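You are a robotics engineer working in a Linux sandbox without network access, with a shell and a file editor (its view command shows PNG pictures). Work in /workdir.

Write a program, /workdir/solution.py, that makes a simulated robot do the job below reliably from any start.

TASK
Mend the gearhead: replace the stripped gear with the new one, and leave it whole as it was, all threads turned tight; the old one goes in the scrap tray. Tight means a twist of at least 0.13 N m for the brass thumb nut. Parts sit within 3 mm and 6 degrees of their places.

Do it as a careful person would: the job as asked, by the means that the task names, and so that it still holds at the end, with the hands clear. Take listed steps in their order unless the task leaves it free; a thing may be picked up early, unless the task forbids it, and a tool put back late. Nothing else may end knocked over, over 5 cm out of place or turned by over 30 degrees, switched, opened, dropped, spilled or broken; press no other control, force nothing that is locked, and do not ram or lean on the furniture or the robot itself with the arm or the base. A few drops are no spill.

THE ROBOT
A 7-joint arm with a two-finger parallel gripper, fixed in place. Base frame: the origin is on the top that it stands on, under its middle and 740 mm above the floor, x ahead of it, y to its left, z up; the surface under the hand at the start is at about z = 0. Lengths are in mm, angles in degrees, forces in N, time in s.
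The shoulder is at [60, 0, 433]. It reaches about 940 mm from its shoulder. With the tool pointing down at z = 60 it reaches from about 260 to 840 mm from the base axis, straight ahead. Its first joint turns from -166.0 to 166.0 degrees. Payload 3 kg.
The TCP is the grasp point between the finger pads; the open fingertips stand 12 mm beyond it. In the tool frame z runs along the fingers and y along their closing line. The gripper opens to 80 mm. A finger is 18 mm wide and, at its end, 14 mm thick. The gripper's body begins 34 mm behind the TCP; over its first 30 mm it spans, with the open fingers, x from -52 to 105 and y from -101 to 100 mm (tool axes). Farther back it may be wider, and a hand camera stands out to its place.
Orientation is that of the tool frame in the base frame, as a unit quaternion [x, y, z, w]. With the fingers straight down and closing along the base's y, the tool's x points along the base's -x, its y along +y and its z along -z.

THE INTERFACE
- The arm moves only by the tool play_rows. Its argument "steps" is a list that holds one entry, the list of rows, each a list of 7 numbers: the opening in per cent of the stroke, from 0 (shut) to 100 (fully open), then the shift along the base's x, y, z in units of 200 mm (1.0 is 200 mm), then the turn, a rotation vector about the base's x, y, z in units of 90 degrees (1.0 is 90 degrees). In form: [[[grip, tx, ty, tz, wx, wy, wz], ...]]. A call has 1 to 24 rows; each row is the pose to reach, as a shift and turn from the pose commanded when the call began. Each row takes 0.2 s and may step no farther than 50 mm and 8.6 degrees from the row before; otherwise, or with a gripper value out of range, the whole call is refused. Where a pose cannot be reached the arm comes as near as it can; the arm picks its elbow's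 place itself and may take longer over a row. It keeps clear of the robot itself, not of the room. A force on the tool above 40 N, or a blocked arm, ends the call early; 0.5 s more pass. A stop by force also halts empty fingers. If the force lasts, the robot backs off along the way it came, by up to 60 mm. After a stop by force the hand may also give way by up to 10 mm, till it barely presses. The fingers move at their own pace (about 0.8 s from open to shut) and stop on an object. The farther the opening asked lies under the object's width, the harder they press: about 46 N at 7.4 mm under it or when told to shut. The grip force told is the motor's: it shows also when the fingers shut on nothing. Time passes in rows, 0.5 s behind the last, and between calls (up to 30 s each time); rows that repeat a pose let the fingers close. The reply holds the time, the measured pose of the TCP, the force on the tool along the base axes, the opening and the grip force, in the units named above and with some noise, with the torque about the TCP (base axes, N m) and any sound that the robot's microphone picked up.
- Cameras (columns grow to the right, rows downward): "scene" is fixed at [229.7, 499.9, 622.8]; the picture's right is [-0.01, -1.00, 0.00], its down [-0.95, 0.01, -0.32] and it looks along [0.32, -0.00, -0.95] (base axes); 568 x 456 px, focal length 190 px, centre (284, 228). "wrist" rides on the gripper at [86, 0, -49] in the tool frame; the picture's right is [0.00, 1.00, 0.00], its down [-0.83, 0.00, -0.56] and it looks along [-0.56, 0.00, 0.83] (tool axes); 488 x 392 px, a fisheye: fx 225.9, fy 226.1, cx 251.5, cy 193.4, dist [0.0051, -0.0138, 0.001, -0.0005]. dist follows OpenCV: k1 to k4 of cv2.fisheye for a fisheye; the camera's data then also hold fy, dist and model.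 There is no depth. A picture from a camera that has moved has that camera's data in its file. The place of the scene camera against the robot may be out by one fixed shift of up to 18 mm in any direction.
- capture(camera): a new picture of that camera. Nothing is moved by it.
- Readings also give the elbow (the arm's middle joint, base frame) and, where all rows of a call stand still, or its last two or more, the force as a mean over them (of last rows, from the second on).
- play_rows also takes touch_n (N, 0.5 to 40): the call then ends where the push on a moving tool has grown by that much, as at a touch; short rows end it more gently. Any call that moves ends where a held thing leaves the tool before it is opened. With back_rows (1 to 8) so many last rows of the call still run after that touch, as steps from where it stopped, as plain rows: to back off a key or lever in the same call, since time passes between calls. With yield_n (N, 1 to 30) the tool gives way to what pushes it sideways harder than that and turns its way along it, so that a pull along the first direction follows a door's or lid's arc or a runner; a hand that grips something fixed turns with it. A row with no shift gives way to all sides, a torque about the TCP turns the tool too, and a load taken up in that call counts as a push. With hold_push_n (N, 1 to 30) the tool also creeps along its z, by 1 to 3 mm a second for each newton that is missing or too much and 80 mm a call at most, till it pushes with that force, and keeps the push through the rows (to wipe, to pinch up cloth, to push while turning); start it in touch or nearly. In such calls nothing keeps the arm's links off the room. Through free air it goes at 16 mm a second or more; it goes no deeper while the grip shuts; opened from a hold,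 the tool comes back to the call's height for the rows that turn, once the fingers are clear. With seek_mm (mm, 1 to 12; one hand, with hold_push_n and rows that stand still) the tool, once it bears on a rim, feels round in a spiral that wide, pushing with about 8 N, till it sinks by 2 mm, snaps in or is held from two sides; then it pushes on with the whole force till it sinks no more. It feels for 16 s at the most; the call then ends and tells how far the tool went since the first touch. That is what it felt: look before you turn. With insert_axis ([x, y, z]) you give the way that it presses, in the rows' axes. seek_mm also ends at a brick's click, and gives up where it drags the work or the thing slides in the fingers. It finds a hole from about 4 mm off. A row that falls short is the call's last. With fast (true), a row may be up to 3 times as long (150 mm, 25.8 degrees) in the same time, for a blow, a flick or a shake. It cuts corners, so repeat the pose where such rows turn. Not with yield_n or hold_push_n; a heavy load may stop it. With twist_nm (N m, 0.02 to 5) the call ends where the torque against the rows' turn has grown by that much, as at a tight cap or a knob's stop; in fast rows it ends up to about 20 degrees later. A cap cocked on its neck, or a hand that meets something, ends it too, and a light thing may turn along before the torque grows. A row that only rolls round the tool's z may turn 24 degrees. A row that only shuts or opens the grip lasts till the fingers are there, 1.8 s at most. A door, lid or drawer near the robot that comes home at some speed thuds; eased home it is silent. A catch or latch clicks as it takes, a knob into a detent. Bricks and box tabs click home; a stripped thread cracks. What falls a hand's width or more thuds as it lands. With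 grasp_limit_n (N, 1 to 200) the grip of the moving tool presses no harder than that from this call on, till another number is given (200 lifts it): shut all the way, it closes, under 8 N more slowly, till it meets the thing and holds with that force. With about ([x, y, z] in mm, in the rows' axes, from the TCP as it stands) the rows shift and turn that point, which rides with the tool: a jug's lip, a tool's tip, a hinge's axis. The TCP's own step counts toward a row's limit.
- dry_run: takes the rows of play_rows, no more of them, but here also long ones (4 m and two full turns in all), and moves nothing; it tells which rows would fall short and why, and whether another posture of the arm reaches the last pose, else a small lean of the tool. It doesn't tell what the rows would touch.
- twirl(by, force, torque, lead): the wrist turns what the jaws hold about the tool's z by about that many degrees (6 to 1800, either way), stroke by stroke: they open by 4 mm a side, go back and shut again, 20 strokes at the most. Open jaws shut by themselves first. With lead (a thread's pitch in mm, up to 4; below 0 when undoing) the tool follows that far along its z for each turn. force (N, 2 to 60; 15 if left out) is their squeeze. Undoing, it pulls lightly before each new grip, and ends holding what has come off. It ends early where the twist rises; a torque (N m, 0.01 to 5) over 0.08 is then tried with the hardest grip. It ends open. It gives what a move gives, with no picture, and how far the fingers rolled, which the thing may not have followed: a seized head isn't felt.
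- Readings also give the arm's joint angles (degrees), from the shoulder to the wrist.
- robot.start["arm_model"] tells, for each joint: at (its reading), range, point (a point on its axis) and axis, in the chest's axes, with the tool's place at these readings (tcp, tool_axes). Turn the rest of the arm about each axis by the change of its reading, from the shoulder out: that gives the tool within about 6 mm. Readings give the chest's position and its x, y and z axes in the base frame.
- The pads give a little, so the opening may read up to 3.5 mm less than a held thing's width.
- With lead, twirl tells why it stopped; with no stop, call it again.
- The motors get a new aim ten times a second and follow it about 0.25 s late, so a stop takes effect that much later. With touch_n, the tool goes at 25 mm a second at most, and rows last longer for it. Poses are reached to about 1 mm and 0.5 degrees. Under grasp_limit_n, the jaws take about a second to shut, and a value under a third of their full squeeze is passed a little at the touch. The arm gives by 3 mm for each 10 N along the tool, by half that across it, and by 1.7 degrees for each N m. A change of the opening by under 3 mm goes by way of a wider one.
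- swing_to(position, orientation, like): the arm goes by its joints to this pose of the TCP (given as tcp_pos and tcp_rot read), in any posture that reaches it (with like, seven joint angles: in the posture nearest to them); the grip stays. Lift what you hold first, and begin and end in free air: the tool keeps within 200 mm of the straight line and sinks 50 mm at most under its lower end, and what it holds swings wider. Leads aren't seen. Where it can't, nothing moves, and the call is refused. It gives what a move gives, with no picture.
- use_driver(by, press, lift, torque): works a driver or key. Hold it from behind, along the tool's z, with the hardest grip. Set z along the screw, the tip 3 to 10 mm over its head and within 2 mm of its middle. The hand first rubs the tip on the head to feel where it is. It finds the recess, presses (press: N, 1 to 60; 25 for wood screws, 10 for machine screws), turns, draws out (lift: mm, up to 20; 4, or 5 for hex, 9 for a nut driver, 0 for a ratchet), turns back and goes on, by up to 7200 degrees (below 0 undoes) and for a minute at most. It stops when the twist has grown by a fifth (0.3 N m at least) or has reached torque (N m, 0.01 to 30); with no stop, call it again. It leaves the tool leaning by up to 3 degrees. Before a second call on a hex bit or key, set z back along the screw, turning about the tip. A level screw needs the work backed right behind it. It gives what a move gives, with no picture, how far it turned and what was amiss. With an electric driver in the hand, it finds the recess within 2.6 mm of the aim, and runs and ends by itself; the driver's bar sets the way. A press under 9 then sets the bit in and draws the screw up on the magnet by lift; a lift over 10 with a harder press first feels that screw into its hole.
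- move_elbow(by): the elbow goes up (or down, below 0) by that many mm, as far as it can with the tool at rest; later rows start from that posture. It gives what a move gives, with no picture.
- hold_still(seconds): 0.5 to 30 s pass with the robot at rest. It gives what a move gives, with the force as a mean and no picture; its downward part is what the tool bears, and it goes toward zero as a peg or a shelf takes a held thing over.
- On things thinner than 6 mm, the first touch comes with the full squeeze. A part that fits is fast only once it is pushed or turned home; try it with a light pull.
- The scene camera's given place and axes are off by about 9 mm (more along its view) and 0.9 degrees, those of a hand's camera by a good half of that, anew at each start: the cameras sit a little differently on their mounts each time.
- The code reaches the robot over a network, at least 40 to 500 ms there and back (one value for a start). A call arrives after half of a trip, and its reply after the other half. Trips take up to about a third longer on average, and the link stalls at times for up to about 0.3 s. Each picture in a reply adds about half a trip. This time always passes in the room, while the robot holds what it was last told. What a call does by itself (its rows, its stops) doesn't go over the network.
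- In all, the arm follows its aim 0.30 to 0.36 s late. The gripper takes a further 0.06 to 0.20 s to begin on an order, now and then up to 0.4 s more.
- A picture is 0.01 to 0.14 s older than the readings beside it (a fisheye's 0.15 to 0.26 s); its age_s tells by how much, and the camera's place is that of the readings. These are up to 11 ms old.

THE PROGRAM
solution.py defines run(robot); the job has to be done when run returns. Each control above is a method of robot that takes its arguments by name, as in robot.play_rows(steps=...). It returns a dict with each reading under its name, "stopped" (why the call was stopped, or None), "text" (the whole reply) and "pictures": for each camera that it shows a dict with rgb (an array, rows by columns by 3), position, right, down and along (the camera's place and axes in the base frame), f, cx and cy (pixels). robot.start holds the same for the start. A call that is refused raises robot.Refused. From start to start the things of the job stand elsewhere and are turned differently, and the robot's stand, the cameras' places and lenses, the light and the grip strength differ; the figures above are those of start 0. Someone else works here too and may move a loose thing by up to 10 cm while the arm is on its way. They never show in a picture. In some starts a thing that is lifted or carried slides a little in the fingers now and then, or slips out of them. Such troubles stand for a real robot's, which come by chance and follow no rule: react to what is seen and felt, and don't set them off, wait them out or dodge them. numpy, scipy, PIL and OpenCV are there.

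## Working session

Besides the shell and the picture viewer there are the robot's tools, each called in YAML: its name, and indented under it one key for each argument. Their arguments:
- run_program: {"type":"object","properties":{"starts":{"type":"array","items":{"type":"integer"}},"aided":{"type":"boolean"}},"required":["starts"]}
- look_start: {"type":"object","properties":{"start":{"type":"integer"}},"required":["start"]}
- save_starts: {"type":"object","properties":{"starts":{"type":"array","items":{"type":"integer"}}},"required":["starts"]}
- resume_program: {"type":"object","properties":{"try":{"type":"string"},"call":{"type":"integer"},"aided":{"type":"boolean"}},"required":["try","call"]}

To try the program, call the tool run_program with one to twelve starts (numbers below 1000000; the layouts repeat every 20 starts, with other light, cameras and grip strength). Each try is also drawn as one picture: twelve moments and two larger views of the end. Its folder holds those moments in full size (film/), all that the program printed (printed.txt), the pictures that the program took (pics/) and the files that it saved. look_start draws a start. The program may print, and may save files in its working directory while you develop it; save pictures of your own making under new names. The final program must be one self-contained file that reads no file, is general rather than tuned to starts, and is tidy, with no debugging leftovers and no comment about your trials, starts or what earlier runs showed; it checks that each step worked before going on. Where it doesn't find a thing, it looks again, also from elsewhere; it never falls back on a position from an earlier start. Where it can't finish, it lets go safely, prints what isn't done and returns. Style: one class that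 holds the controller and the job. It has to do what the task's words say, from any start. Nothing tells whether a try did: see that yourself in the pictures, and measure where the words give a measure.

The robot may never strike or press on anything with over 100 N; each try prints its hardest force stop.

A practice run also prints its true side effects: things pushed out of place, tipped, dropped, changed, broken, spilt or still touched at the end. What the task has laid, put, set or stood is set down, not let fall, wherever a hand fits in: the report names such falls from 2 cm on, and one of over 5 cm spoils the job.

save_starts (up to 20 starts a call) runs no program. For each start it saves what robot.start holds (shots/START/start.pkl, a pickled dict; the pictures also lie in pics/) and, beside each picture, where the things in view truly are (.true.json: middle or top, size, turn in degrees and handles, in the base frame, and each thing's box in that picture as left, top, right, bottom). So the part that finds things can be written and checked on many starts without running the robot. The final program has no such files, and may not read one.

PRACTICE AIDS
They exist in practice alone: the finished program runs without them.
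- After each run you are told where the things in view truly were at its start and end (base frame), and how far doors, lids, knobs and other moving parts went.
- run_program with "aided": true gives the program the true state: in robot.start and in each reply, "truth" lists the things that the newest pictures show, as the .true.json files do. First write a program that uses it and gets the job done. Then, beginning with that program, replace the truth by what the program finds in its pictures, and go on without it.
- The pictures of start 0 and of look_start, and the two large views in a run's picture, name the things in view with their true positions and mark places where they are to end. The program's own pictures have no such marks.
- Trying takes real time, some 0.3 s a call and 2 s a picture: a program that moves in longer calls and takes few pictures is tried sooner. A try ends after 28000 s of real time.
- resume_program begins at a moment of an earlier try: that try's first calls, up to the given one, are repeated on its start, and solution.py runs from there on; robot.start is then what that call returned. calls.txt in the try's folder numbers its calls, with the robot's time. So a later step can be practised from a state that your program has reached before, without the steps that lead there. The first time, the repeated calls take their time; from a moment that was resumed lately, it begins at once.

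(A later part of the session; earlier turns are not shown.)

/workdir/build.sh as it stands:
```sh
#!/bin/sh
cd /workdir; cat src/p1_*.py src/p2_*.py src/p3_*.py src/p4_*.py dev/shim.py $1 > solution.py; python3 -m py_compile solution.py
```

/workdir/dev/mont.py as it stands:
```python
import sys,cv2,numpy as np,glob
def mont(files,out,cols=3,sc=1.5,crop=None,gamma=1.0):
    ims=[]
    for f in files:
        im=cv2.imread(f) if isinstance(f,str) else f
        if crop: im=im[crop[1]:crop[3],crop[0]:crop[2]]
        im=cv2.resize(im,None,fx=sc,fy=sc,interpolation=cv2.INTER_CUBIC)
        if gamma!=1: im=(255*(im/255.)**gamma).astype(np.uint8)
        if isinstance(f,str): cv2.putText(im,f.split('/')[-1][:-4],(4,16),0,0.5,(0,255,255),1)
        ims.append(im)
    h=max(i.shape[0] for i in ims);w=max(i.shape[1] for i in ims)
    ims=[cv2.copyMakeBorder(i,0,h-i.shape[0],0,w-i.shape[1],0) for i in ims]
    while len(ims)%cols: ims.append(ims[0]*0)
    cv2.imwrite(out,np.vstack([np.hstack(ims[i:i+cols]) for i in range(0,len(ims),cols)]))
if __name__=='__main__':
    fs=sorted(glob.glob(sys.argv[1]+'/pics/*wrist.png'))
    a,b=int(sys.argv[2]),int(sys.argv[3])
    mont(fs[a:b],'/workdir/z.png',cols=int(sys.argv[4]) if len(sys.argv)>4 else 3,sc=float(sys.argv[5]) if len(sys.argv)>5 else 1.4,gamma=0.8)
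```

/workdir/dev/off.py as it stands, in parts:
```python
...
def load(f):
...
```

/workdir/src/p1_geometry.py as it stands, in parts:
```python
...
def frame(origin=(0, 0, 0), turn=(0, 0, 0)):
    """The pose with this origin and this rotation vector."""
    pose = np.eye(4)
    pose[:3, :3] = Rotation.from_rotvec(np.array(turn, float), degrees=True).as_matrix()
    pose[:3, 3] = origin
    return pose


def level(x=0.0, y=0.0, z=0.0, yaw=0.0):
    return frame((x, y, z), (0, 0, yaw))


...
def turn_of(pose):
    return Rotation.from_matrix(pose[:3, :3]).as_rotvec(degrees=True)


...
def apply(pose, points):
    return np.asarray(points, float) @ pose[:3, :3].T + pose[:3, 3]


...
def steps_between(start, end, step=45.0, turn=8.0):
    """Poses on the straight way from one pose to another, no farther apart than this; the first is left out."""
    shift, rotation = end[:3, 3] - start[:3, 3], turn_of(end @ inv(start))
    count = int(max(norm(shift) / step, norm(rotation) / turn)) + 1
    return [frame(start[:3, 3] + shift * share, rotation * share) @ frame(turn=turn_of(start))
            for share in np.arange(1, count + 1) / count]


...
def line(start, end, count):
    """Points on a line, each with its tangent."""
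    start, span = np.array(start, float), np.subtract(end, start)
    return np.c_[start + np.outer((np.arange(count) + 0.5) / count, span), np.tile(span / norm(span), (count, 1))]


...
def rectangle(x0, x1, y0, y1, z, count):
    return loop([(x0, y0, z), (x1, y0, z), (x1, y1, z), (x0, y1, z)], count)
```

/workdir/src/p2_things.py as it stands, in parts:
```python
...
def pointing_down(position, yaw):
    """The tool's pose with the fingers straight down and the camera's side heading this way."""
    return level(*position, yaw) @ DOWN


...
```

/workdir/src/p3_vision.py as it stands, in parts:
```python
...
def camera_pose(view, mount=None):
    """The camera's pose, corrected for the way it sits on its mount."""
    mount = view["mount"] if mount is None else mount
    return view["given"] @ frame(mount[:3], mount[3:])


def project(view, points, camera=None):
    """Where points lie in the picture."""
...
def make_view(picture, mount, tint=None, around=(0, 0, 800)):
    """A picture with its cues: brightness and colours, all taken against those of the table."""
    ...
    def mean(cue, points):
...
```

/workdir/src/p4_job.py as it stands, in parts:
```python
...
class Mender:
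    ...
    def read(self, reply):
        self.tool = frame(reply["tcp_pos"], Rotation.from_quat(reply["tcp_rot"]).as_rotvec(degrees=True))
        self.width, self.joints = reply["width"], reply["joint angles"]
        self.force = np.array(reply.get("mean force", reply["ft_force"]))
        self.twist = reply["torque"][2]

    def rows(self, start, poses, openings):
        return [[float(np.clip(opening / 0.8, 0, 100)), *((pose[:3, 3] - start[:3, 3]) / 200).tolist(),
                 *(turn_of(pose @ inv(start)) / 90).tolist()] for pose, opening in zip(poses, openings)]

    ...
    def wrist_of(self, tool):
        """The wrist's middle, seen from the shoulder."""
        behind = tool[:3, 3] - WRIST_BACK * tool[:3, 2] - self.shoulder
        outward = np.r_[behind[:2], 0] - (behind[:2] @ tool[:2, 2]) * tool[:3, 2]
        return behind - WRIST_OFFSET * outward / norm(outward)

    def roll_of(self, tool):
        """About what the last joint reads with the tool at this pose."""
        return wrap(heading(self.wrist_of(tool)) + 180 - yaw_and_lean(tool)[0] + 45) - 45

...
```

```bash
cd /workdir && f(){ awk -v a=$2 -v b=$3 '$1>=a && $1<=b' runs/$1/trace.txt | cut -c1-260; echo; }; f 020_start15 61 67; f 020_start15 77 83; f 020_start16 30 37; f 020_start17 61 66; f 020_start17 124 136;  f 020_start3 96 99; f 020_start3 144 147
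```

```text
61 play_ 2  t 208.3 [242.8, 373.1, 173.0] yaw 174.2 [ 0.1 -0. ] F [0.7, -0.2, 0.2] Tz 0.01 w 27.7 0.0 j [88, 12, -21, 152, 16, 16, 58]  
62 play_ 3 {'grasp_limit_n': 200} t 210.0 [242.8, 373.3, 173.1] yaw 174.2 [ 0.1 -0. ] F [-0.06, 0.26, 0.39] Tz 0.04 w 19.3 42.0 j [88, 12, -21, 152, 16, 16, 58]  
63 pic 10 [('steel outpu', [270.0, 406.0, 134.0], 0), ('gearhead co', [271.0, 430.0, 130.0], 0), ('brass thumb', [243.0, 373.0, 159.0], 1), ('gearhead ca', [270.0, 430.0, 83.0], 0)]
64 play_ 7 {'touch_n': 10} t 212.6 [243.1, 373.3, 183.8] yaw 174.2 [ 0.1 -0. ] F [0.3, 0.2, -0.7] Tz 0.01 w 19.3 42.0 j [89, 10, -22, 153, 13, 18, 61]  
65 play_ 2  t 213.8 [242.3, 372.1, 205.3] yaw 174.2 [ 0.1 -0. ] F [-0.8, 0.1, 0.1] Tz -0.01 w 19.3 42.0 j [90, 6, -25, 154, 7, 21, 65]  
66 play_ 10  t 216.5 [18.6, 404.6, 121.6] yaw -150.0 [-0.2 -0.2] F [0.2, 0.4, -0.3] Tz 0.02 w 0.2 28.9 j [103, 21, -5, 152, 12, 8, 57] stopped in row 9: the held thing left the tool; the commanded pose is now the measured one heard: thud
67 play_ 3  t 218.3 [18.6, 404.7, 121.7] yaw -150.0 [-0.2 -0.2] F [0.2, -0.07, 0.16] Tz 0.02 w 30.0 0.0 j [103, 21, -5, 152, 12, 8, 57]  

77 play_ 2  t 238.0 [270.0, 406.1, 154.7] yaw 0.1 [ 0.1 -0.2] F [0.6, 0.1, 0.3] Tz 0.01 w 46.2 0.1 j [68, 19, -4, 145, 4, 16, -120]  
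78 play_ 3 {'grasp_limit_n': 200} t 239.8 [269.9, 406.1, 154.7] yaw 0.1 [ 0.1 -0.3] F [0.01, -0.01, 0.52] Tz -0.02 w 31.7 42.0 j [68, 19, -4, 145, 4, 16, -120]  
79 pic 14 [('steel outpu', [270.0, 406.0, 134.0], 0), ('gearhead co', [271.0, 430.0, 130.0], 0), ('gearhead ca', [270.0, 430.0, 83.0], 0)]
80 play_ 11 {'touch_n': 15} t 243.4 [269.9, 406.2, 203.3] yaw 0.1 [0.1 0.2] F [-0.1, 0.3, -2.8] Tz -0.01 w 31.7 42.1 j [67, 11, -4, 146, 3, 24, -119]  
81 play_ 4  t 245.3 [268.9, 407.2, 248.1] yaw 0.1 [0.2 0.2] F [0.3, 0.0, -0.6] Tz 0.0 w 0.0 32.9 j [67, 4, -4, 146, 1, 31, -118] stopped in row 4: the held thing left the tool; the commanded pose is now the measured one 
82 play_ 3  t 247.1 [268.9, 407.2, 248.0] yaw 0.1 [0.2 0.2] F [-0.17, -0.02, 0.11] Tz 0.01 w 30.0 0.1 j [67, 4, -4, 146, 1, 31, -118]  
83 play_ 10 {'touch_n': 20} t 250.0 [269.3, 407.3, 293.1] yaw 0.1 [0.2 0.2] F [-0.6, -0.4, -0.1] Tz -0.02 w 30.0 0.1 j [66, -2, -4, 145, 0, 38, -118]  

30 play_ 22  t 114.2 [412.6, 347.8, 173.6] yaw 154.6 [-0.3  0.2] F [-0.2, 0.1, -0.9] Tz -0.02 w 27.4 0.0 j [69, 21, -22, 137, 19, 24, 56]  
31 play_ 3 {'grasp_limit_n': 200} t 116.2 [412.5, 348.1, 173.7] yaw 154.9 [-0.3  0.1] F [-0.25, -0.05, 0.12] Tz 0.01 w 18.9 40.3 j [69, 21, -22, 137, 19, 24, 56]  
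32 pic 7 [('steel outpu', [493.0, 320.0, 134.0], 0), ('gearhead co', [469.0, 320.0, 130.0], 0), ('brass thumb', [414.0, 348.0, 159.0], 0), ('brass thumb', [525.0, 293.0, 153.0], 0), ('gearhead ca', [469.0, 320.0, 83.0], 0)]
33 play_ 7 {'touch_n': 10} t 119.1 [411.7, 347.9, 184.8] yaw 154.9 [-0.3  0.1] F [0.4, -0.2, 0.1] Tz -0.01 w 18.9 41.2 j [70, 20, -23, 138, 17, 26, 58]  
34 play_ 2  t 120.4 [412.8, 347.1, 204.6] yaw 154.9 [-0.3  0.1] F [0.1, 0.0, -0.5] Tz 0.01 w 18.9 40.8 j [71, 16, -25, 138, 14, 28, 59]  
35 play_ 17  t 123.3 [468.2, 291.2, 242.5] yaw -170.5 [0.1 0.4] F [0.4, -0.6, -0.1] Tz -0.03 w 0.2 28.5 j [60, 11, -24, 137, 9, 33, 20] stopped in row 9: the held thing left the tool; the commanded pose is now the measured one 
36 play_ 3  t 125.3 [467.5, 292.6, 242.8] yaw -170.8 [0.1 0.4] F [-0.14, -0.05, 0.09] Tz 0.0 w 30.0 0.0 j [60, 11, -24, 137, 9, 33, 20]  
37 play_ 10 {'touch_n': 20} t 128.2 [467.2, 293.4, 287.1] yaw -170.8 [0.1 0.4] F [-0.3, 0.5, -0.6] Tz 0.03 w 30.0 0.1 j [61, 5, -25, 136, 4, 39, 24]  

61 pic 10 [('steel outpu', [320.0, 407.0, 134.0], 0), ('gearhead co', [320.0, 430.0, 130.0], 0), ('brass thumb', [293.0, 374.0, 159.0], 1), ('gearhead ca', [320.0, 430.0, 83.0], 0)]
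62 play_ 7 {'touch_n': 10} t 207.4 [293.5, 374.1, 186.5] yaw 168.2 [0.2 0.1] F [0.6, -0.2, 0.0] Tz -0.03 w 18.8 37.0 j [73, 12, -14, 148, 9, 20, 63]  
63 play_ 2  t 208.5 [292.5, 373.2, 206.5] yaw 168.2 [0.2 0.1] F [0.3, -0.7, -0.1] Tz 0.01 w 18.7 37.3 j [74, 8, -15, 149, 6, 23, 66]  
64 play_ 10  t 212.2 [99.7, 483.8, 238.3] yaw -149.9 [-0.  -0.4] F [-0.95, 0.34, 0.22] Tz 0.01 w 0.0 28.5 j [85, 9, 1, 140, -1, 31, 56] stopped in row 10: the held thing left the tool; the commanded pose is now the measured on heard: thud
65 play_ 3  t 214.0 [99.7, 483.8, 238.2] yaw -149.9 [-0.  -0.4] F [0.31, -0.23, -0.03] Tz -0.01 w 29.7 0.0 j [85, 9, 1, 140, -1, 31, 56]  
66 play_ 10 {'touch_n': 20} t 216.8 [99.6, 484.4, 282.7] yaw -149.9 [-0.  -0.4] F [0.1, 0.2, 0.7] Tz 0.0 w 29.7 0.0 j [84, 3, 1, 140, -1, 37, 56]  

124 play_ 2  t 332.5 [531.4, 132.5, 49.7] yaw -110.3 [14.1 -4.9] F [-0.6, 0.2, -0.6] Tz 0.01 w 58.6 0.1 j [-1, 42, 19, 132, 48, 0, -105]  
125 play_ 9 {'touch_n': 8} t 335.1 [534.6, 141.2, 19.3] yaw -110.0 [14.2 -5.2] F [0.7, 0.2, 0.9] Tz 0.02 w 58.6 0.1 j [-2, 48, 21, 128, 47, -3, -106]  
126 play_ 3 {'grasp_limit_n': 30} t 337.1 [534.6, 141.2, 19.3] yaw -109.8 [14.3 -5.1] F [-0.04, -0.05, 0.05] Tz 0.0 w 45.4 28.5 j [-2, 48, 21, 128, 47, -3, -106]  
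127 pic 28 [('new gear', [535.0, 142.0, 17.0], 0)]
128 play_ 5  t 339.2 [530.5, 133.6, 57.2] yaw -109.8 [14.3 -5.1] F [-0.2, 0.5, -0.3] Tz 0.06 w 45.3 28.0 j [-2, 41, 20, 133, 47, 0, -104]  
129 play_ 24  t 345.7 [53.2, 463.7, 239.7] yaw -74.8 [14.4  3.6] F [-0.3, -0.8, -0.5] Tz -0.01 w 45.3 28.5 j [58, 5, 33, 154, 7, 8, -22]  
130 play_ 1  t 346.7 [53.3, 463.7, 239.6] yaw -74.8 [14.4  3.6] F [-0.21, -0.01, -0.43] Tz -0.01 w 45.3 28.0 j [58, 5, 32, 154, 7, 8, -22]  
131 swing  {'position': [53.3, 463.7, 239.6], 'like': [88.32980486139921, 4.2124337302162, 4.5, 153.06054111879817, 17.6407313268204, 8.679727968829619, -29.60196925889818], 'orientation': [0.7880200947686281, -0.6020153515872005, -0.10100257559851704, -0.0800
132 play_ 8  t 350.7 [57.2, 463.2, 87.3] yaw -74.8 [14.5  3.8] F [0.09, 0.29, -0.37] Tz -0.03 w 45.4 28.2 j [76, 35, 16, 146, 18, -15, -36]  
133 pic 29 [('new gear', [57.0, 464.0, 85.0], 0), ('brass thumb', [132.0, 405.0, 12.0], 0), ('brass thumb', [82.0, 551.0, 10.0], 90)]
134 play_ 3  t 353.0 [54.4, 466.8, 35.2] yaw -75.3 [14.7  3.8] F [0.3, 0.3, -0.1] Tz 0.0 w 16.9 26.2 j [77, 45, 15, 140, 17, -20, -36] stopped in row 3: the held thing left the tool; the commanded pose is now the measured one 
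135 play_ 3  t 354.6 [54.5, 466.8, 35.2] yaw -75.3 [14.8  3.8] F [-0.07, 0.2, 0.15] Tz 0.02 w 29.6 0.0 j [77, 45, 15, 140, 17, -20, -36]  
136 play_ 10 {'touch_n': 20} t 357.3 [54.2, 467.6, 79.7] yaw -75.3 [14.8  3.8] F [0.3, -0.5, -0.6] Tz 0.01 w 29.6 0.0 j [77, 36, 15, 144, 18, -15, -35]  

96 play_ 5  t 269.7 [222.8, 265.4, 129.8] yaw -60.0 [0.2 0.4] F [0.38, 0.2, -0.45] Tz 0.0 w 16.5 25.1 j [52, 13, 0, 168, -24, -1, -44]  
97 pic 19 [('stripped ge', [223.0, 265.0, 112.0], 1)]
98 play_ 4  t 271.6 [220.0, 261.3, 70.5] yaw -60.0 [-0.1 -0.1] F [-0.3, 0.0, 0.0] Tz 0.06 w 16.5 24.8 j [64, 29, -10, 163, -22, -13, -43]  
99 play_ 10 {'touch_n': 20} t 274.4 [219.6, 261.0, 116.5] yaw -60.0 [-0.1 -0.1] F [-0.7, -0.6, 0.0] Tz 0.0 w 16.5 24.7 j [59, 17, -7, 168, -25, -4, -43]  

144 pic 33 [('stripped ge', [223.0, 266.0, 112.0], 1)]
145 play_ 4  t 353.2 [218.5, 258.7, 52.8] yaw -75.3 [ 0.3 -0.2] F [-0.4, 0.5, -0.8] Tz 0.01 w 16.8 24.0 j [65, 34, -10, 162, -20, -17, -29]  
146 play_ 11 {'touch_n': 2.5} t 354.9 [218.7, 258.7, 47.0] yaw -75.3 [ 0.2 -0.1] F [0.5, -1.1, 0.0] Tz 0.0 w 16.8 24.5 j [65, 36, -10, 162, -20, -18, -29]  
147 play_ 3  t 356.4 [218.9, 258.7, 46.2] yaw -75.3 [ 0.2 -0.1] F [-0.05, 0.22, -0.16] Tz 0.02 w 30.6 0.1 j [65, 36, -10, 161, -20, -18, -29]  
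```

```bash
cd /workdir && python3 - <<'E'
import sys; sys.path.insert(0,'dev')
from mont import mont
import pickle,cv2
ims=[]
for r,i in (('020_start16',8),('020_start16',9),('020_start1',14),('020_start7',14),('020_start9',-1),('020_start17',24)):
    L=pickle.load(open('runs/%s/log.pkl'%r,'rb')); im=L[i]['pic']['rgb'][...,::-1].copy(); cv2.putText(im,r+' '+str(i),(4,14),0,0.45,(0,255,255),1); ims.append(im)
mont(ims,'z.png',cols=3,sc=1.2,gamma=0.85)
E
```

```text
(no output)
```

View /workdir/z.png

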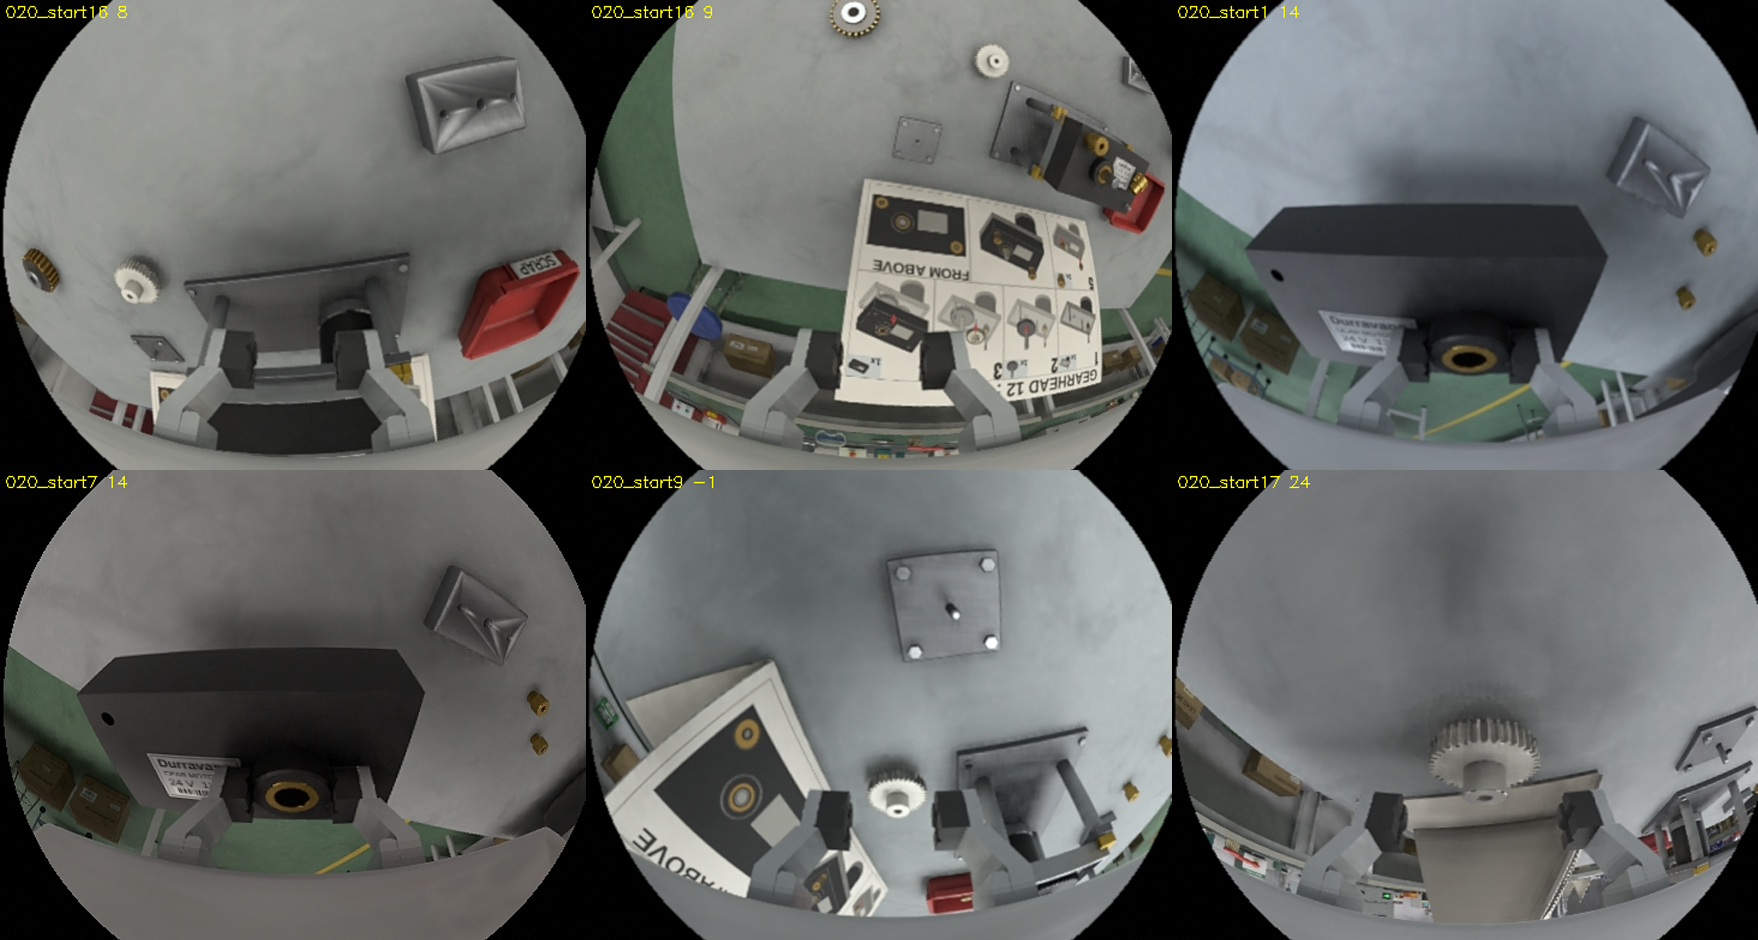

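```bash
cd /workdir && cat > dev/t13.py <<'E'
exec(open('dev/lib.py').read())
L=pickle.load(open('runs/019_start0/log.pkl','rb'))
ims=[]
for i,l in enumerate(L):
    v=make_view(l['pic'],np.zeros(6)); T=l['tool']; print(i,T[:3,3],T[:3,:3].T.round(2).tolist(), apply(inv(T),camera_pose(v)[:3,3]))
    # orthographic resampling on the tool's mid plane that faces the camera
    e=apply(inv(T),camera_pose(v)[:3,3]); ax=1 if abs(e[0])>abs(e[1]) else 0
    a,z=np.meshgrid(np.arange(-140,140,.33),np.arange(30,-200,-.33)); P=np.zeros(a.shape+(3,)); P[...,ax]=a; P[...,2]=z
    uv=project(v,apply(T,P)); im=cv2.remap(v['rgb'][...,::-1].copy(),uv.astype(np.float32),None,cv2.INTER_CUBIC)
    for g in range(-120,121,20):
        x=int((g+140)/.33); cv2.line(im,(x,0),(x,im.shape[0]),(0,200,0),1); cv2.putText(im,'xy'[ax]+str(g),(x+2,12),0,.4,(0,0,255))
    for g in range(20,-200,-20):
        y=int((30-g)/.33); cv2.line(im,(0,y),(im.shape[1],y),(0,200,0),1); cv2.putText(im,str(g),(2,y-2),0,.4,(0,0,255))
    ims.append(im)
mont(ims,'z.png',cols=2,sc=1,gamma=1)
E
python3 dev/t13.py
```

```text
0 [284.2 495.  430. ] [[-0.32, 0.0, -0.95], [0.0, 1.0, -0.0], [0.95, -0.0, -0.32]] [-164.94    4.66 -113.75]
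1 [284.  494.4 430.2] [[-0.0, -1.0, -0.0], [-0.33, 0.0, -0.94], [0.94, -0.0, -0.33]] [  -5.69 -164.19 -114.38]
2 [283.7 495.1 430. ] [[0.32, 0.0, 0.95], [0.0, -1.0, 0.0], [0.95, 0.0, -0.32]] [ 164.8    -4.53 -113.71]
3 [284.  495.1 430.4] [[0.0, 1.0, 0.0], [0.33, -0.0, 0.94], [0.94, -0.0, -0.33]] [   4.99  164.   -114.31]
```

View /workdir/z.png

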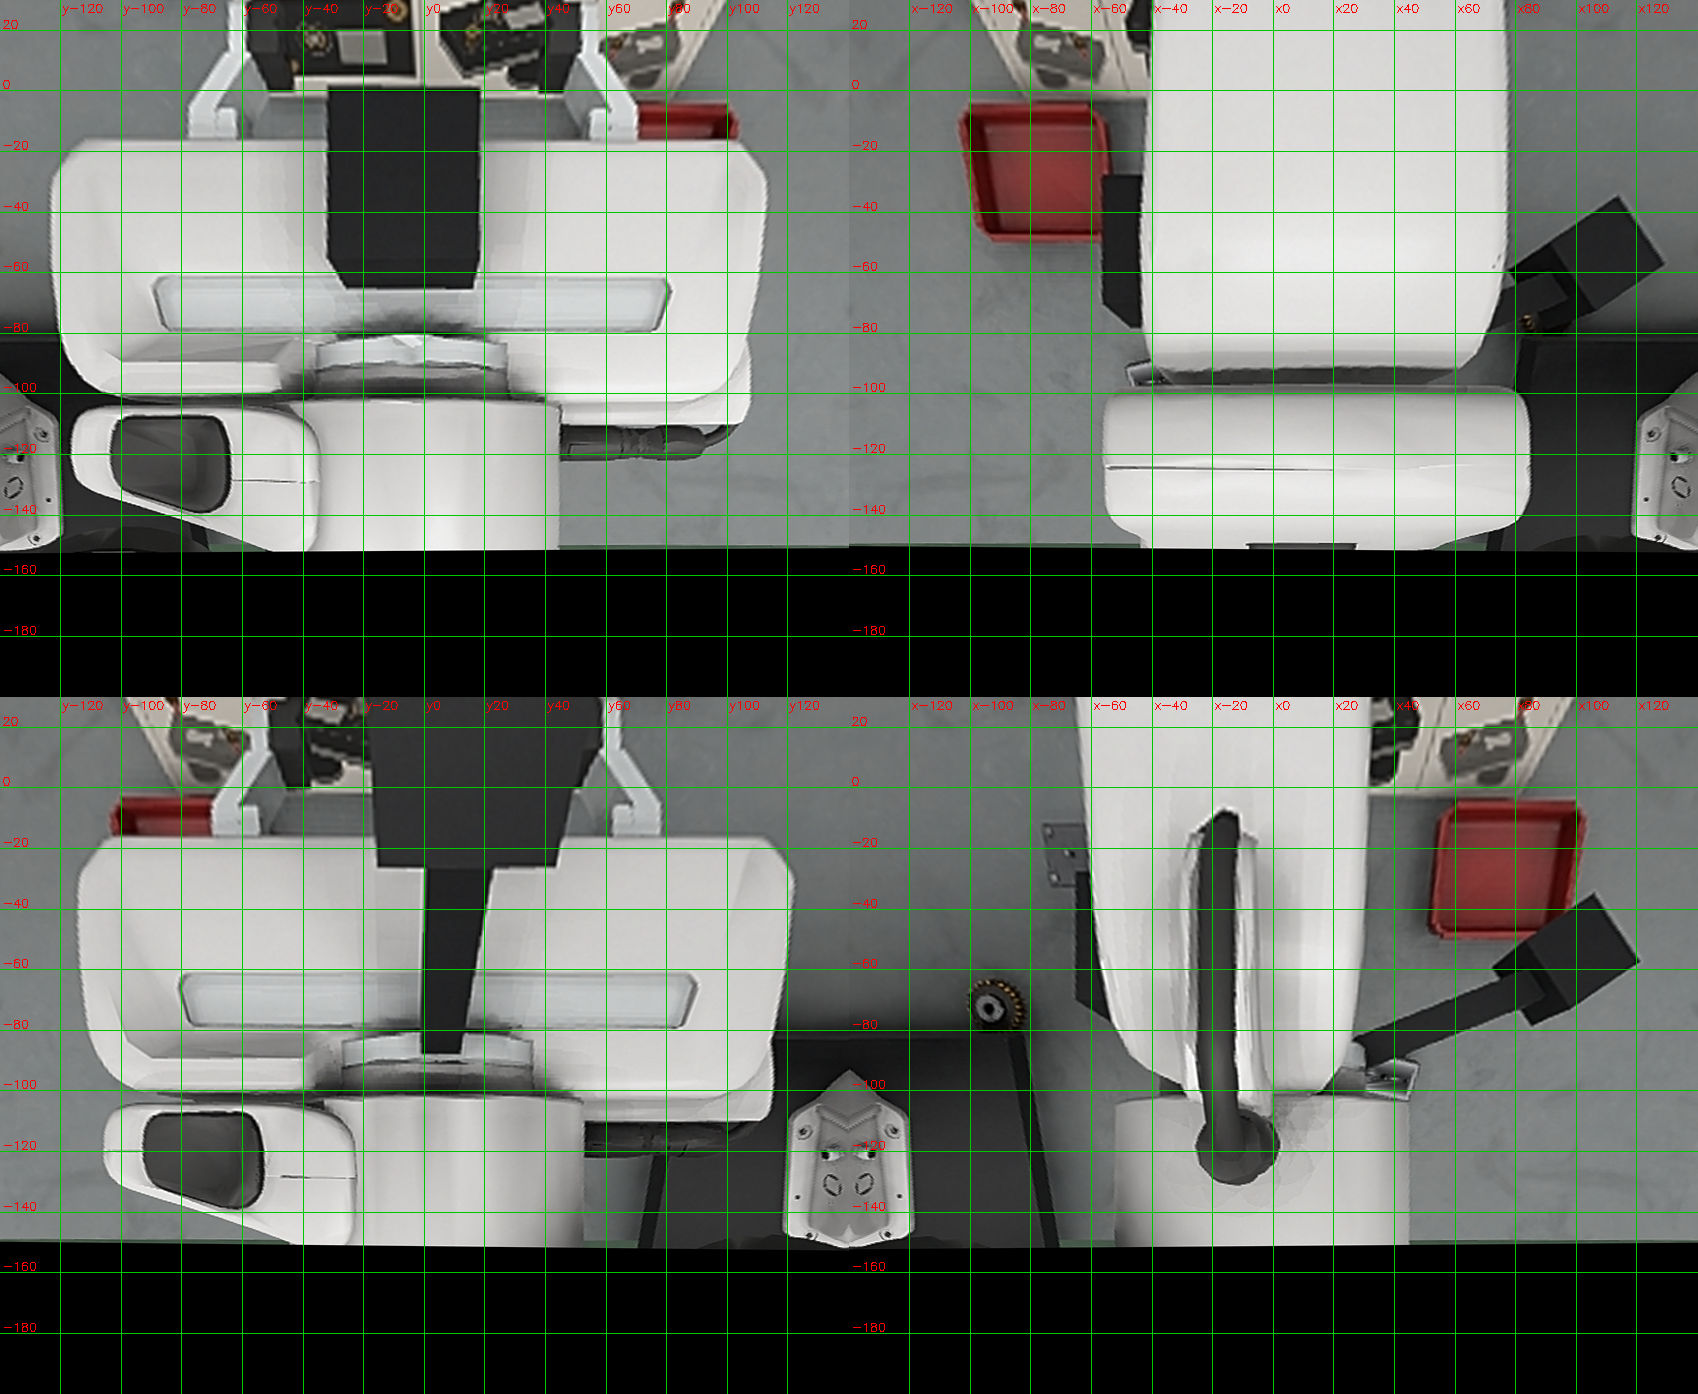

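```bash
cd /workdir && cat > dev/h4.py <<'E'


def HOOK(m):
    print(m.tool[:3,3],m.joints)
    for yaw in range(-180,180,30):
        out=[]
        for z in (60,39):
            g=pointing_down((220,260,z),yaw)
            ps=steps_between(m.tool,level(*m.tool[:3,3])@frame(turn=turn_of(g)),turn=40)+[g]
            r=m.robot._r.dry_run(steps=[m.rows(m.tool,ps,[16]*len(ps))])
            out.append(r['text'][:230].replace('\n',' '))
        print(yaw,round(m.roll_of(g)),round(norm(m.wrist_of(g))),out[1])
    print([k for k in r])
E
./build.sh dev/h4.py; cat > dev/t14.py <<'E'
exec(open('dev/lib.py').read())
for r,i,spot in (('020_start1',14,(-25.8,690.2,0)),('020_start7',14,(-75,741,0)),('020_start17',15,(24,690,0)),('020_start17',24,(535,141,0))):
    l=pickle.load(open('runs/%s/log.pkl'%r,'rb'))[i]; v=make_view(l['pic'],l['mount'],l['tint'],(*l['tool'][:2,3],250))
    rgb=np.asarray(l['pic']['rgb'],np.float32); R,G,B=np.log(cv2.GaussianBlur(rgb,(0,0),.7)+4).transpose(2,0,1)
    y=(R+G)/2-B-l['tint'][0]; rd=R-G-l['tint'][1]; g=cv2.morphologyEx(v['bright'],cv2.MORPH_GRADIENT,np.ones((3,3)))
    print(r,l['tint'])
    for row in (60,100,130,150,165): print('  ',row,np.array([a[row-3:row+3,220:260].mean() for a in (v['bright'],y,rd,g,v['bare'])]).round(3).tolist())
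E
python3 dev/t14.py | sed 's/\([0-9]\.[0-9][0-9][0-9]\)[0-9]*/\1/g'
```

```text
020_start1 [-0.1  -0.07]
   60 [0.118, 0.004, -0.004, 0.008, 1.0]
   100 [0.021, -0.004, -0.006, 0.010, 1.0]
   130 [-0.194, -0.009, -0.012, 0.039, 1.0]
   150 [-0.510, -0.008, -0.013, 0.025, 0.028]
   165 [-0.533, -0.001, -0.006, 0.028, 0.0]
020_start7 [0.03 0.02]
   60 [0.003, -0.001, -0.004, 0.012, 1.0]
   100 [-0.082, -0.002, -0.004, 0.017, 1.0]
   130 [-0.469, -0.004, -0.004, 0.039, 0.219]
   150 [-1.070, 0.010, 0.012, 0.221, 0.0]
   165 [-1.274, 0.007, 0.010, 0.035, 0.0]
020_start17 [-0.03 -0.02]
   60 [-0.164, -0.002, -0.004, 0.014, 1.0]
   100 [-0.190, -0.003, -0.008, 0.013, 1.0]
   130 [-0.303, -0.008, -0.012, 0.014, 1.0]
   150 [-0.345, 0.002, -0.004, 0.014, 0.939]
   165 [-1.294, 0.006, 0.014, 0.028, 0.0]
020_start17 [-0.03 -0.02]
   60 [-0.393, -0.004, -0.010, 0.017, 0.712]
   100 [-0.363, -0.002, -0.006, 0.023, 0.805]
   130 [-0.284, -0.001, -0.008, 0.018, 1.0]
   150 [-0.224, 0.001, -0.004, 0.012, 1.0]
   165 [-0.272, 0.004, -0.004, 0.017, 1.0]
```

resume_program:
  try: "runs/020_start3"
  call: 97

```text
start 3: the program ran to its end; ended at 271 s after 24 calls; force stops 0; side effects: rw worn is still touched; picture: runs/021_start3/film.png
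truly, at the start (base frame, mm): steel output gear middle [493.0, 220.0, 134.0], turned 0.0 degrees; new gear middle [689.0, 122.0, 17.0], turned 161.0 degrees; gearhead cover middle [470.0, 220.0, 130.0], turned 0.0 degrees; brass thumb nut middle [414.0, 247.0, 153.0], turned 0.0 degrees; brass thumb nut middle [526.0, 193.0, 153.0], turned 0.0 degrees; scrap tray top [220.0, 260.0, 4.0], turned 0.0 degrees; gearhead case middle [470.0, 220.0, 83.0], turned 0.0 degrees; leaflet middle [535.0, 469.0, 133.0], turned 2.0 degrees; scrap tray middle [220.0, 260.0, 20.0], turned 0.0 degrees
truly, at the end (base frame, mm): steel output gear middle [493.0, 220.0, 134.0], turned 0.0 degrees; new gear middle [689.0, 122.0, 17.0], turned 161.0 degrees; gearhead cover middle [205.0, 448.0, 24.0], turned 135.0 degrees; stripped gear middle [223.0, 264.0, 112.0], turned -60.0 degrees; scrap tray top [220.0, 260.0, 4.0], turned 0.0 degrees; scrap tray middle [220.0, 260.0, 20.0], turned 0.0 degrees; gearhead case middle [470.0, 220.0, 83.0], turned 0.0 degrees; mounting block middle [330.0, 40.0, 10.0], turned 13.0 degrees; leaflet middle [535.0, 469.0, 133.0], turned 2.0 degrees
[222.1 265.3 129.5] [55.9, 12.9, 0.8, 168.6, -5.6, -1.6, -57.7]
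-180 58 287 every row is in reach
-150 28 287 would fall short: row 4 (row 4: the arm would meet the robot's body; short by 15.0 mm and 0.0 degrees; no clear posture reaches the last pose from here; it does with the tool turned by [-14.0, 4.0, 0.0] degrees about the base axes
-120 -2 287 every row is in reach
-90 -32 287 every row is in reach
-60 -62 287 would fall short: row 2 (row 2: the arm would meet the robot's body; short by 31.0 mm and 0.0 degrees; no clear posture reaches the last pose from here; it does with the tool turned by [-7.0, 13.0, 0.0] degrees about the base axes
-30 -92 287 every row is in reach
0 -122 287 every row is in reach
30 -152 287 every row is in reach
60 -182 287 every row is in reach
90 -212 287 every row is in reach
120 118 287 would fall short: row 6 (row 6: the arm would meet the robot's body; short by 31.0 mm and 0.0 degrees; no clear posture reaches the last pose from here; it does with the tool turned by [-7.0, 13.0, 0.0] degrees about the base axes
150 88 287 every row is in reach
['stopped', 'text', 'every row is in reach', 'pictures']
sim 0 s, real 9 s, cpu 1
```

```bash
cd /workdir && python3 - <<'E'
import sys; sys.path.insert(0,'dev')
from mont import mont
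import pickle,cv2
ims=[]
for s in (3,16):
    st=pickle.load(open('shots/%d/start.pkl'%s,'rb')); ims.append(cv2.resize(st['pictures']['scene']['rgb'][...,::-1],(488,392))); print(st['pictures']['scene']['position'],st['arm_model']['point'][:2],st['chest position'])
L=pickle.load(open('runs/020_start3/log.pkl','rb'))
for i in (18,19,25,34):
    im=L[i]['pic']['rgb'][...,::-1].copy(); cv2.putText(im,str(i),(4,14),0,0.45,(0,255,255),1); ims.append(im)
mont(ims,'z.png',cols=3,sc=1.2,gamma=0.7)
E
```

```text
[413.2 634.1 789.2] [[60.0, 0.0, 0.0], [60.0, 0.0, 0.0]] [0.1, -0.2, 433.1]
[411.4 638.2 786. ] [[60.0, 0.0, 0.0], [60.0, 0.0, 0.0]] [-0.0, -0.2, 433.1]
```

View /workdir/z.png

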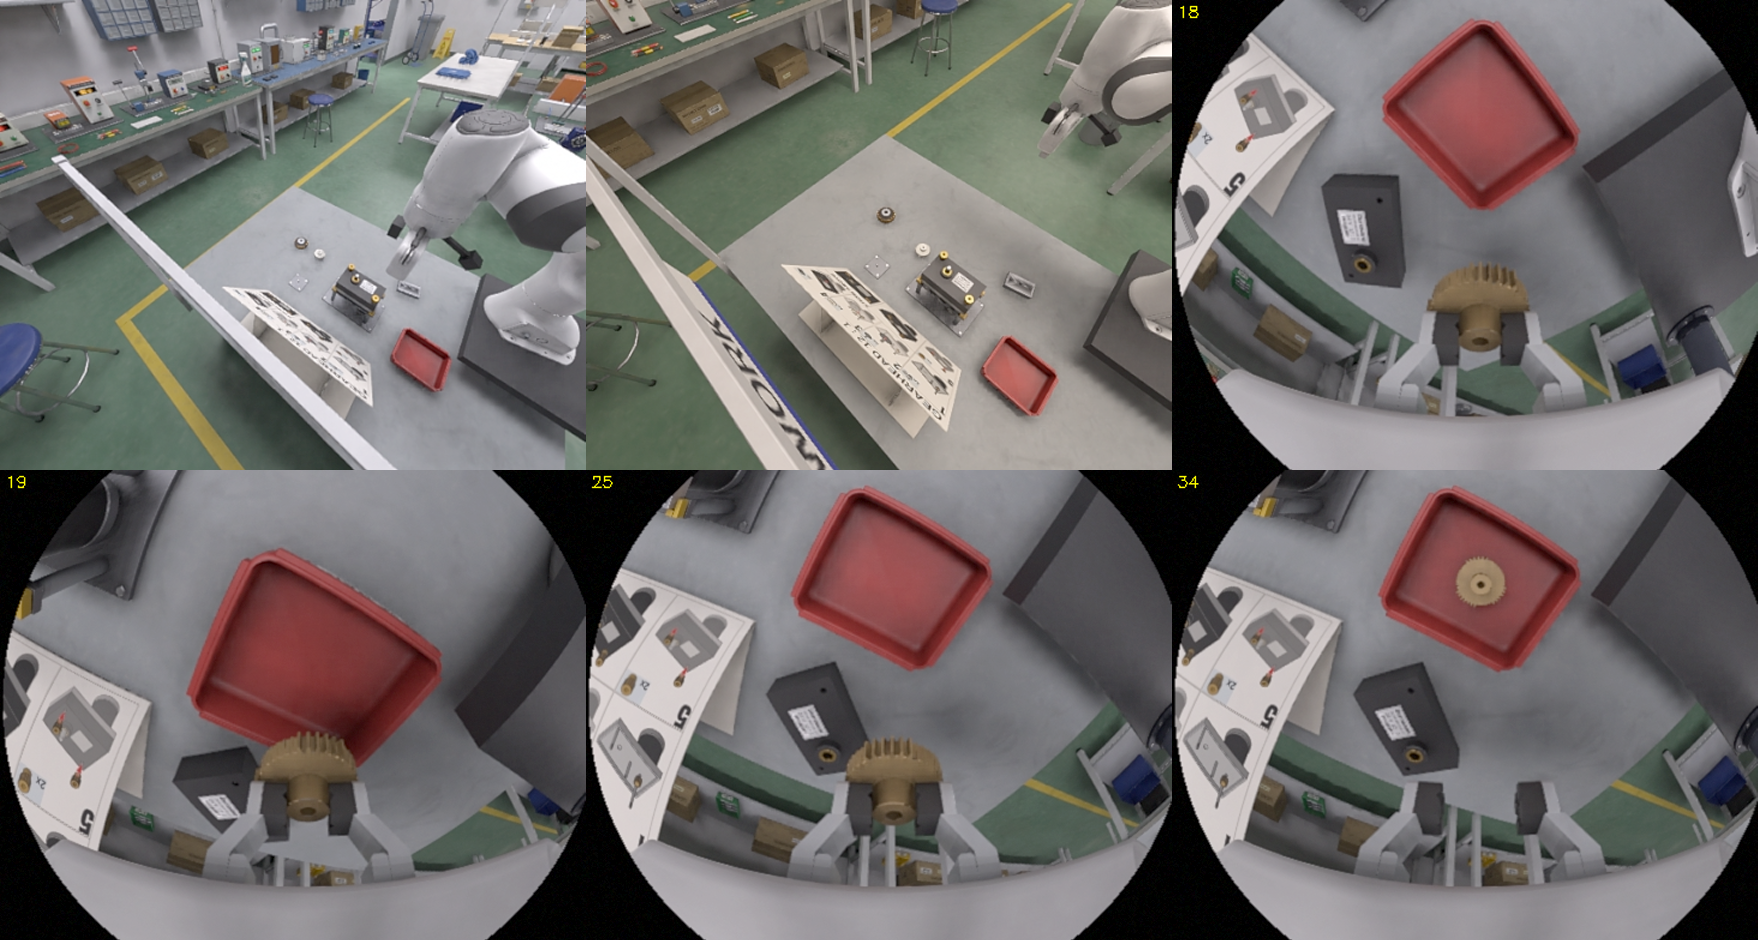

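```bash
cd /workdir && cat > dev/t15.py <<'E'
exec(open('dev/lib.py').read())
L=pickle.load(open('runs/020_start3/log.pkl','rb'))
def V(l): return make_view(l['pic'],l['mount'],l['tint'])
obs=[(V(L[34]),((1591-1172)/1.2,(595-470)/1.2)),(V(L[19]),(456/1.2,(711-470)/1.2)),(V(L[18]),((1584-1172)/1.2,168/1.2))]
print(least_squares(lambda p:np.concatenate([project(v,p[None])[0]-u for v,u in obs]),[130,200,0.]).x)
obs=[(V(L[34]),((1606-1172)/1.2,(610-470)/1.2)),(V(L[19]),(480/1.2,(747-470)/1.2)),(V(L[18]),((1598-1172)/1.2,181/1.2))]
print(least_squares(lambda p:np.concatenate([project(v,p[None])[0]-u for v,u in obs]),[130,200,0.]).x)
ims=[]
for s in (0,1,2,3,5,8,11,13,18):
    st=pickle.load(open('shots/%d/start.pkl'%s,'rb')); v=make_view(st['pictures']['scene'],np.zeros(6)); im=v['rgb'][...,::-1].copy()
    for z in (0,40):
        for u in project(v,rectangle(-200,150,-200,200,z,30)[:,:3]): cv2.circle(im,tuple(u.clip(-9,999).astype(int)),1,(0,255,0),-1)
    ims.append(cv2.resize(im,(568,456)))
mont(ims,'z.png',cols=3,sc=1,gamma=0.7)
E
python3 dev/t15.py
```

```text
[146.62 214.3   69.65]
[147.01 214.88 101.25]
```

View /workdir/z.png

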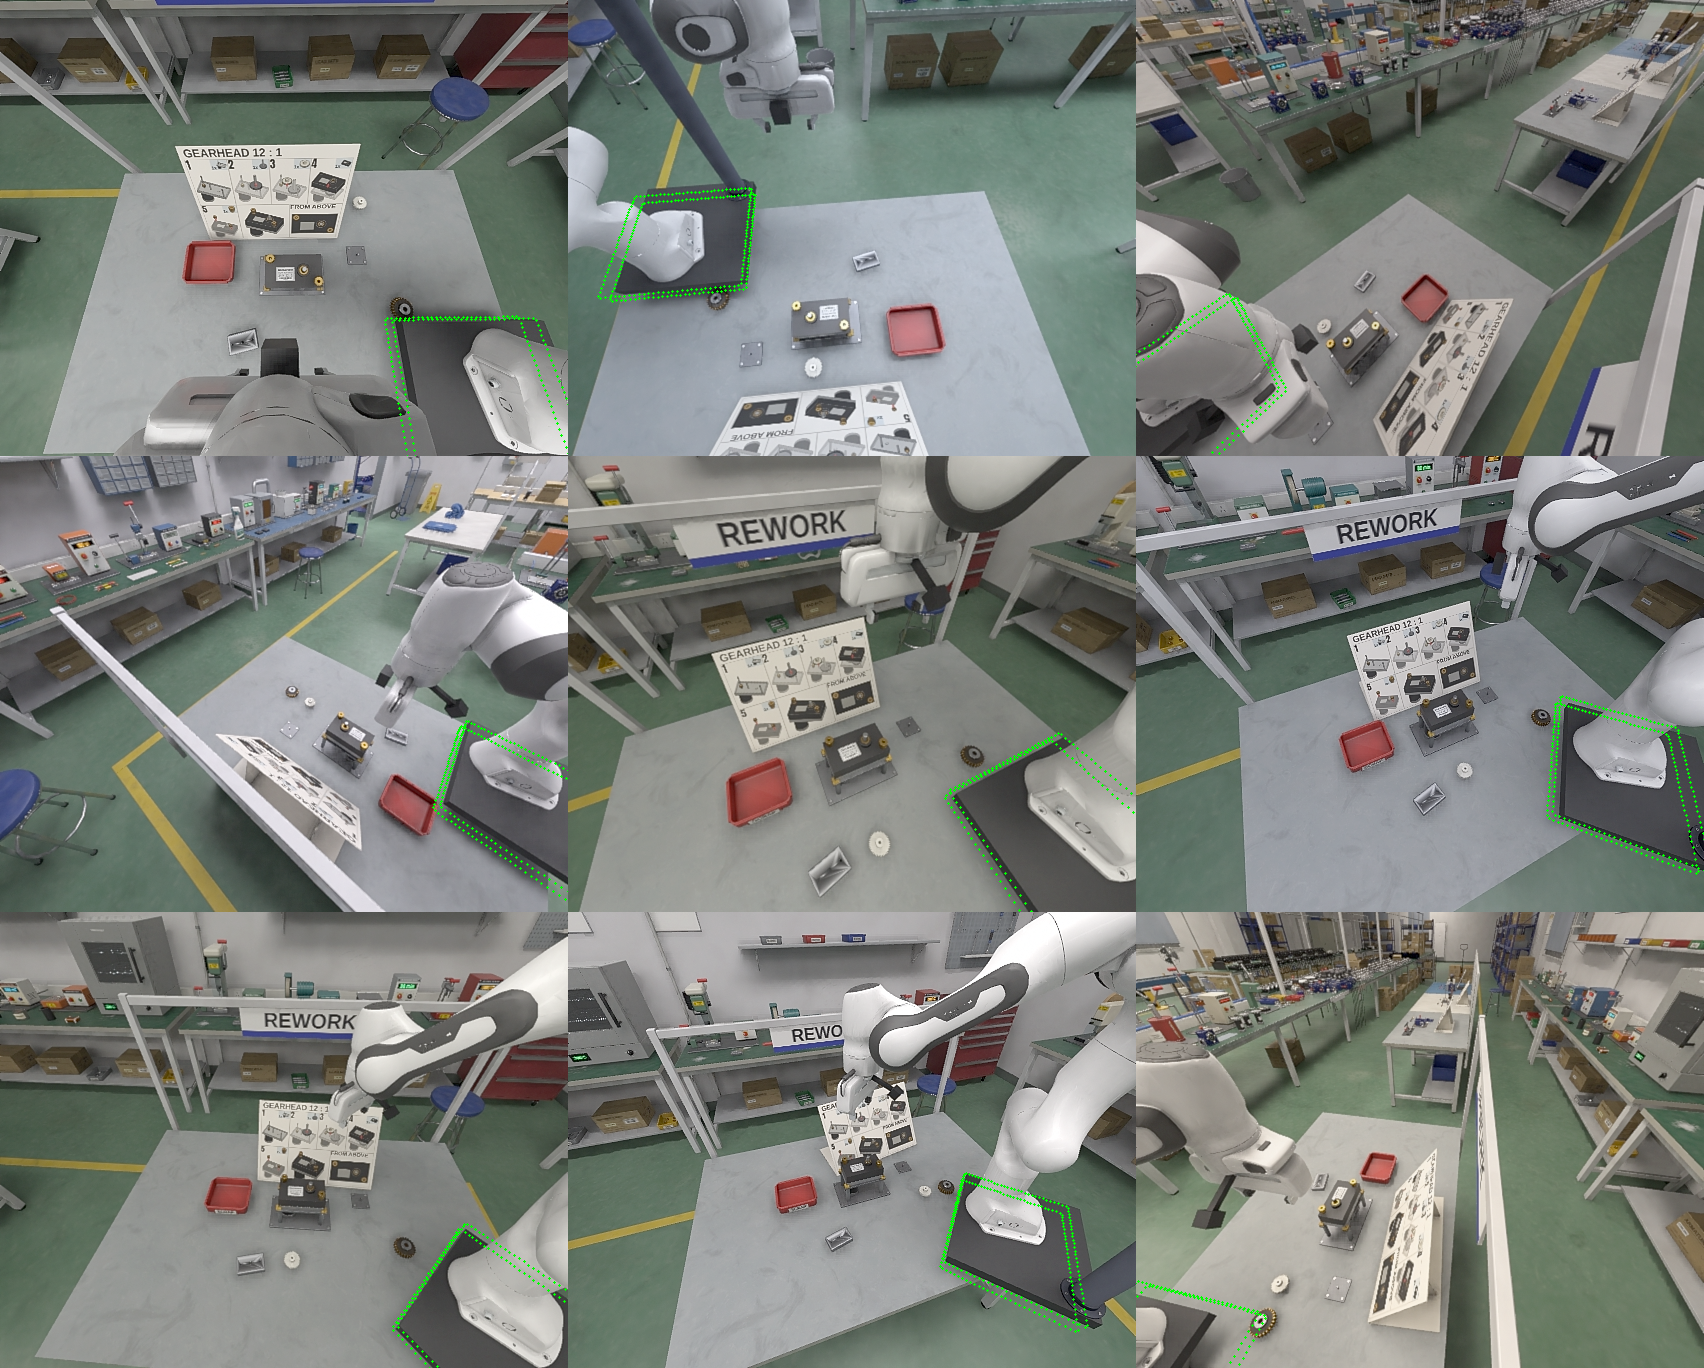

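```bash
cd /workdir && cat > dev/t16.py <<'E'
exec(open('dev/lib.py').read())
def S(s):
    st=pickle.load(open('shots/%d/start.pkl'%s,'rb')); v=make_view(st['pictures']['scene'],np.zeros(6))
    return v,st
def ground(v,u,z=0): return np.r_[least_squares(lambda p:project(v,np.r_[p,z][None])[0]-u,camera_pose(v)[:2,3]+300*camera_pose(v)[:2,2]).x,z]
def height(v,p,u): r=least_squares(lambda z:project(v,np.r_[p[:2],z][None])[0]-u,[400.]); return r.x,r.fun
def px(v,x,y): return np.array([x,y])*np.array(v['rgb'].shape[1::-1])/(568,456)
H={0:level(320,480,0,-90),11:level(530,149,0,-135),13:level(495,43,0,-135),8:None}
v,st=S(11); print(v['rgb'].shape)
p=ground(v,px(v,180,1128-912)); print('post',apply(inv(H[11]),p),height(v,p,px(v,124,995-912)))
v,st=S(13); p=ground(v,px(v,703-568,1158-912)); print('post',apply(inv(H[13]),p),height(v,p,px(v,650-568,1030-912)))
print('pole',ground(v,px(v,1080-568,1303-912),100))
v,st=S(1); print('pole',ground(v,px(v,738-568,186),100))
for s in range(20):
    v,st=S(s); print(s,camera_pose(v)[:3,3].round(),end='; ')
E
python3 dev/t16.py
```

```text
(456, 568, 3)
post [-562.18  401.18    0.  ] (array([556.92]), array([ 4.33, -1.66]))
post [-625.85  391.84    0.  ] (array([537.37]), array([-10.82,   5.65]))
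pole [-157.57  180.91  100.  ]
pole [-165.53  179.78  100.  ]
0 [230. 500. 623.]; 1 [386. 501. 785.]; 2 [ 414. -487.  788.]; 3 [413. 634. 789.]; 4 [ 70. 498. 788.]; 5 [ 69. 492. 629.]; 6 [ 72. 491. 632.]; 7 [382. 504. 627.]; 8 [407. 482. 788.]; 9 [232. 490. 626.]; 10 [211. 646. 623.]; 11 [236. 486. 790.]; 12 [391. 502. 783.]; 13 [231. 629. 792.]; 14 [389. 491. 784.]; 15 [226. 496. 782.]; 16 [411. 638. 786.]; 17 [ 57. 632. 628.]; 18 [  73. -646.  792.]; 19 [215. 645. 782.]; 
```

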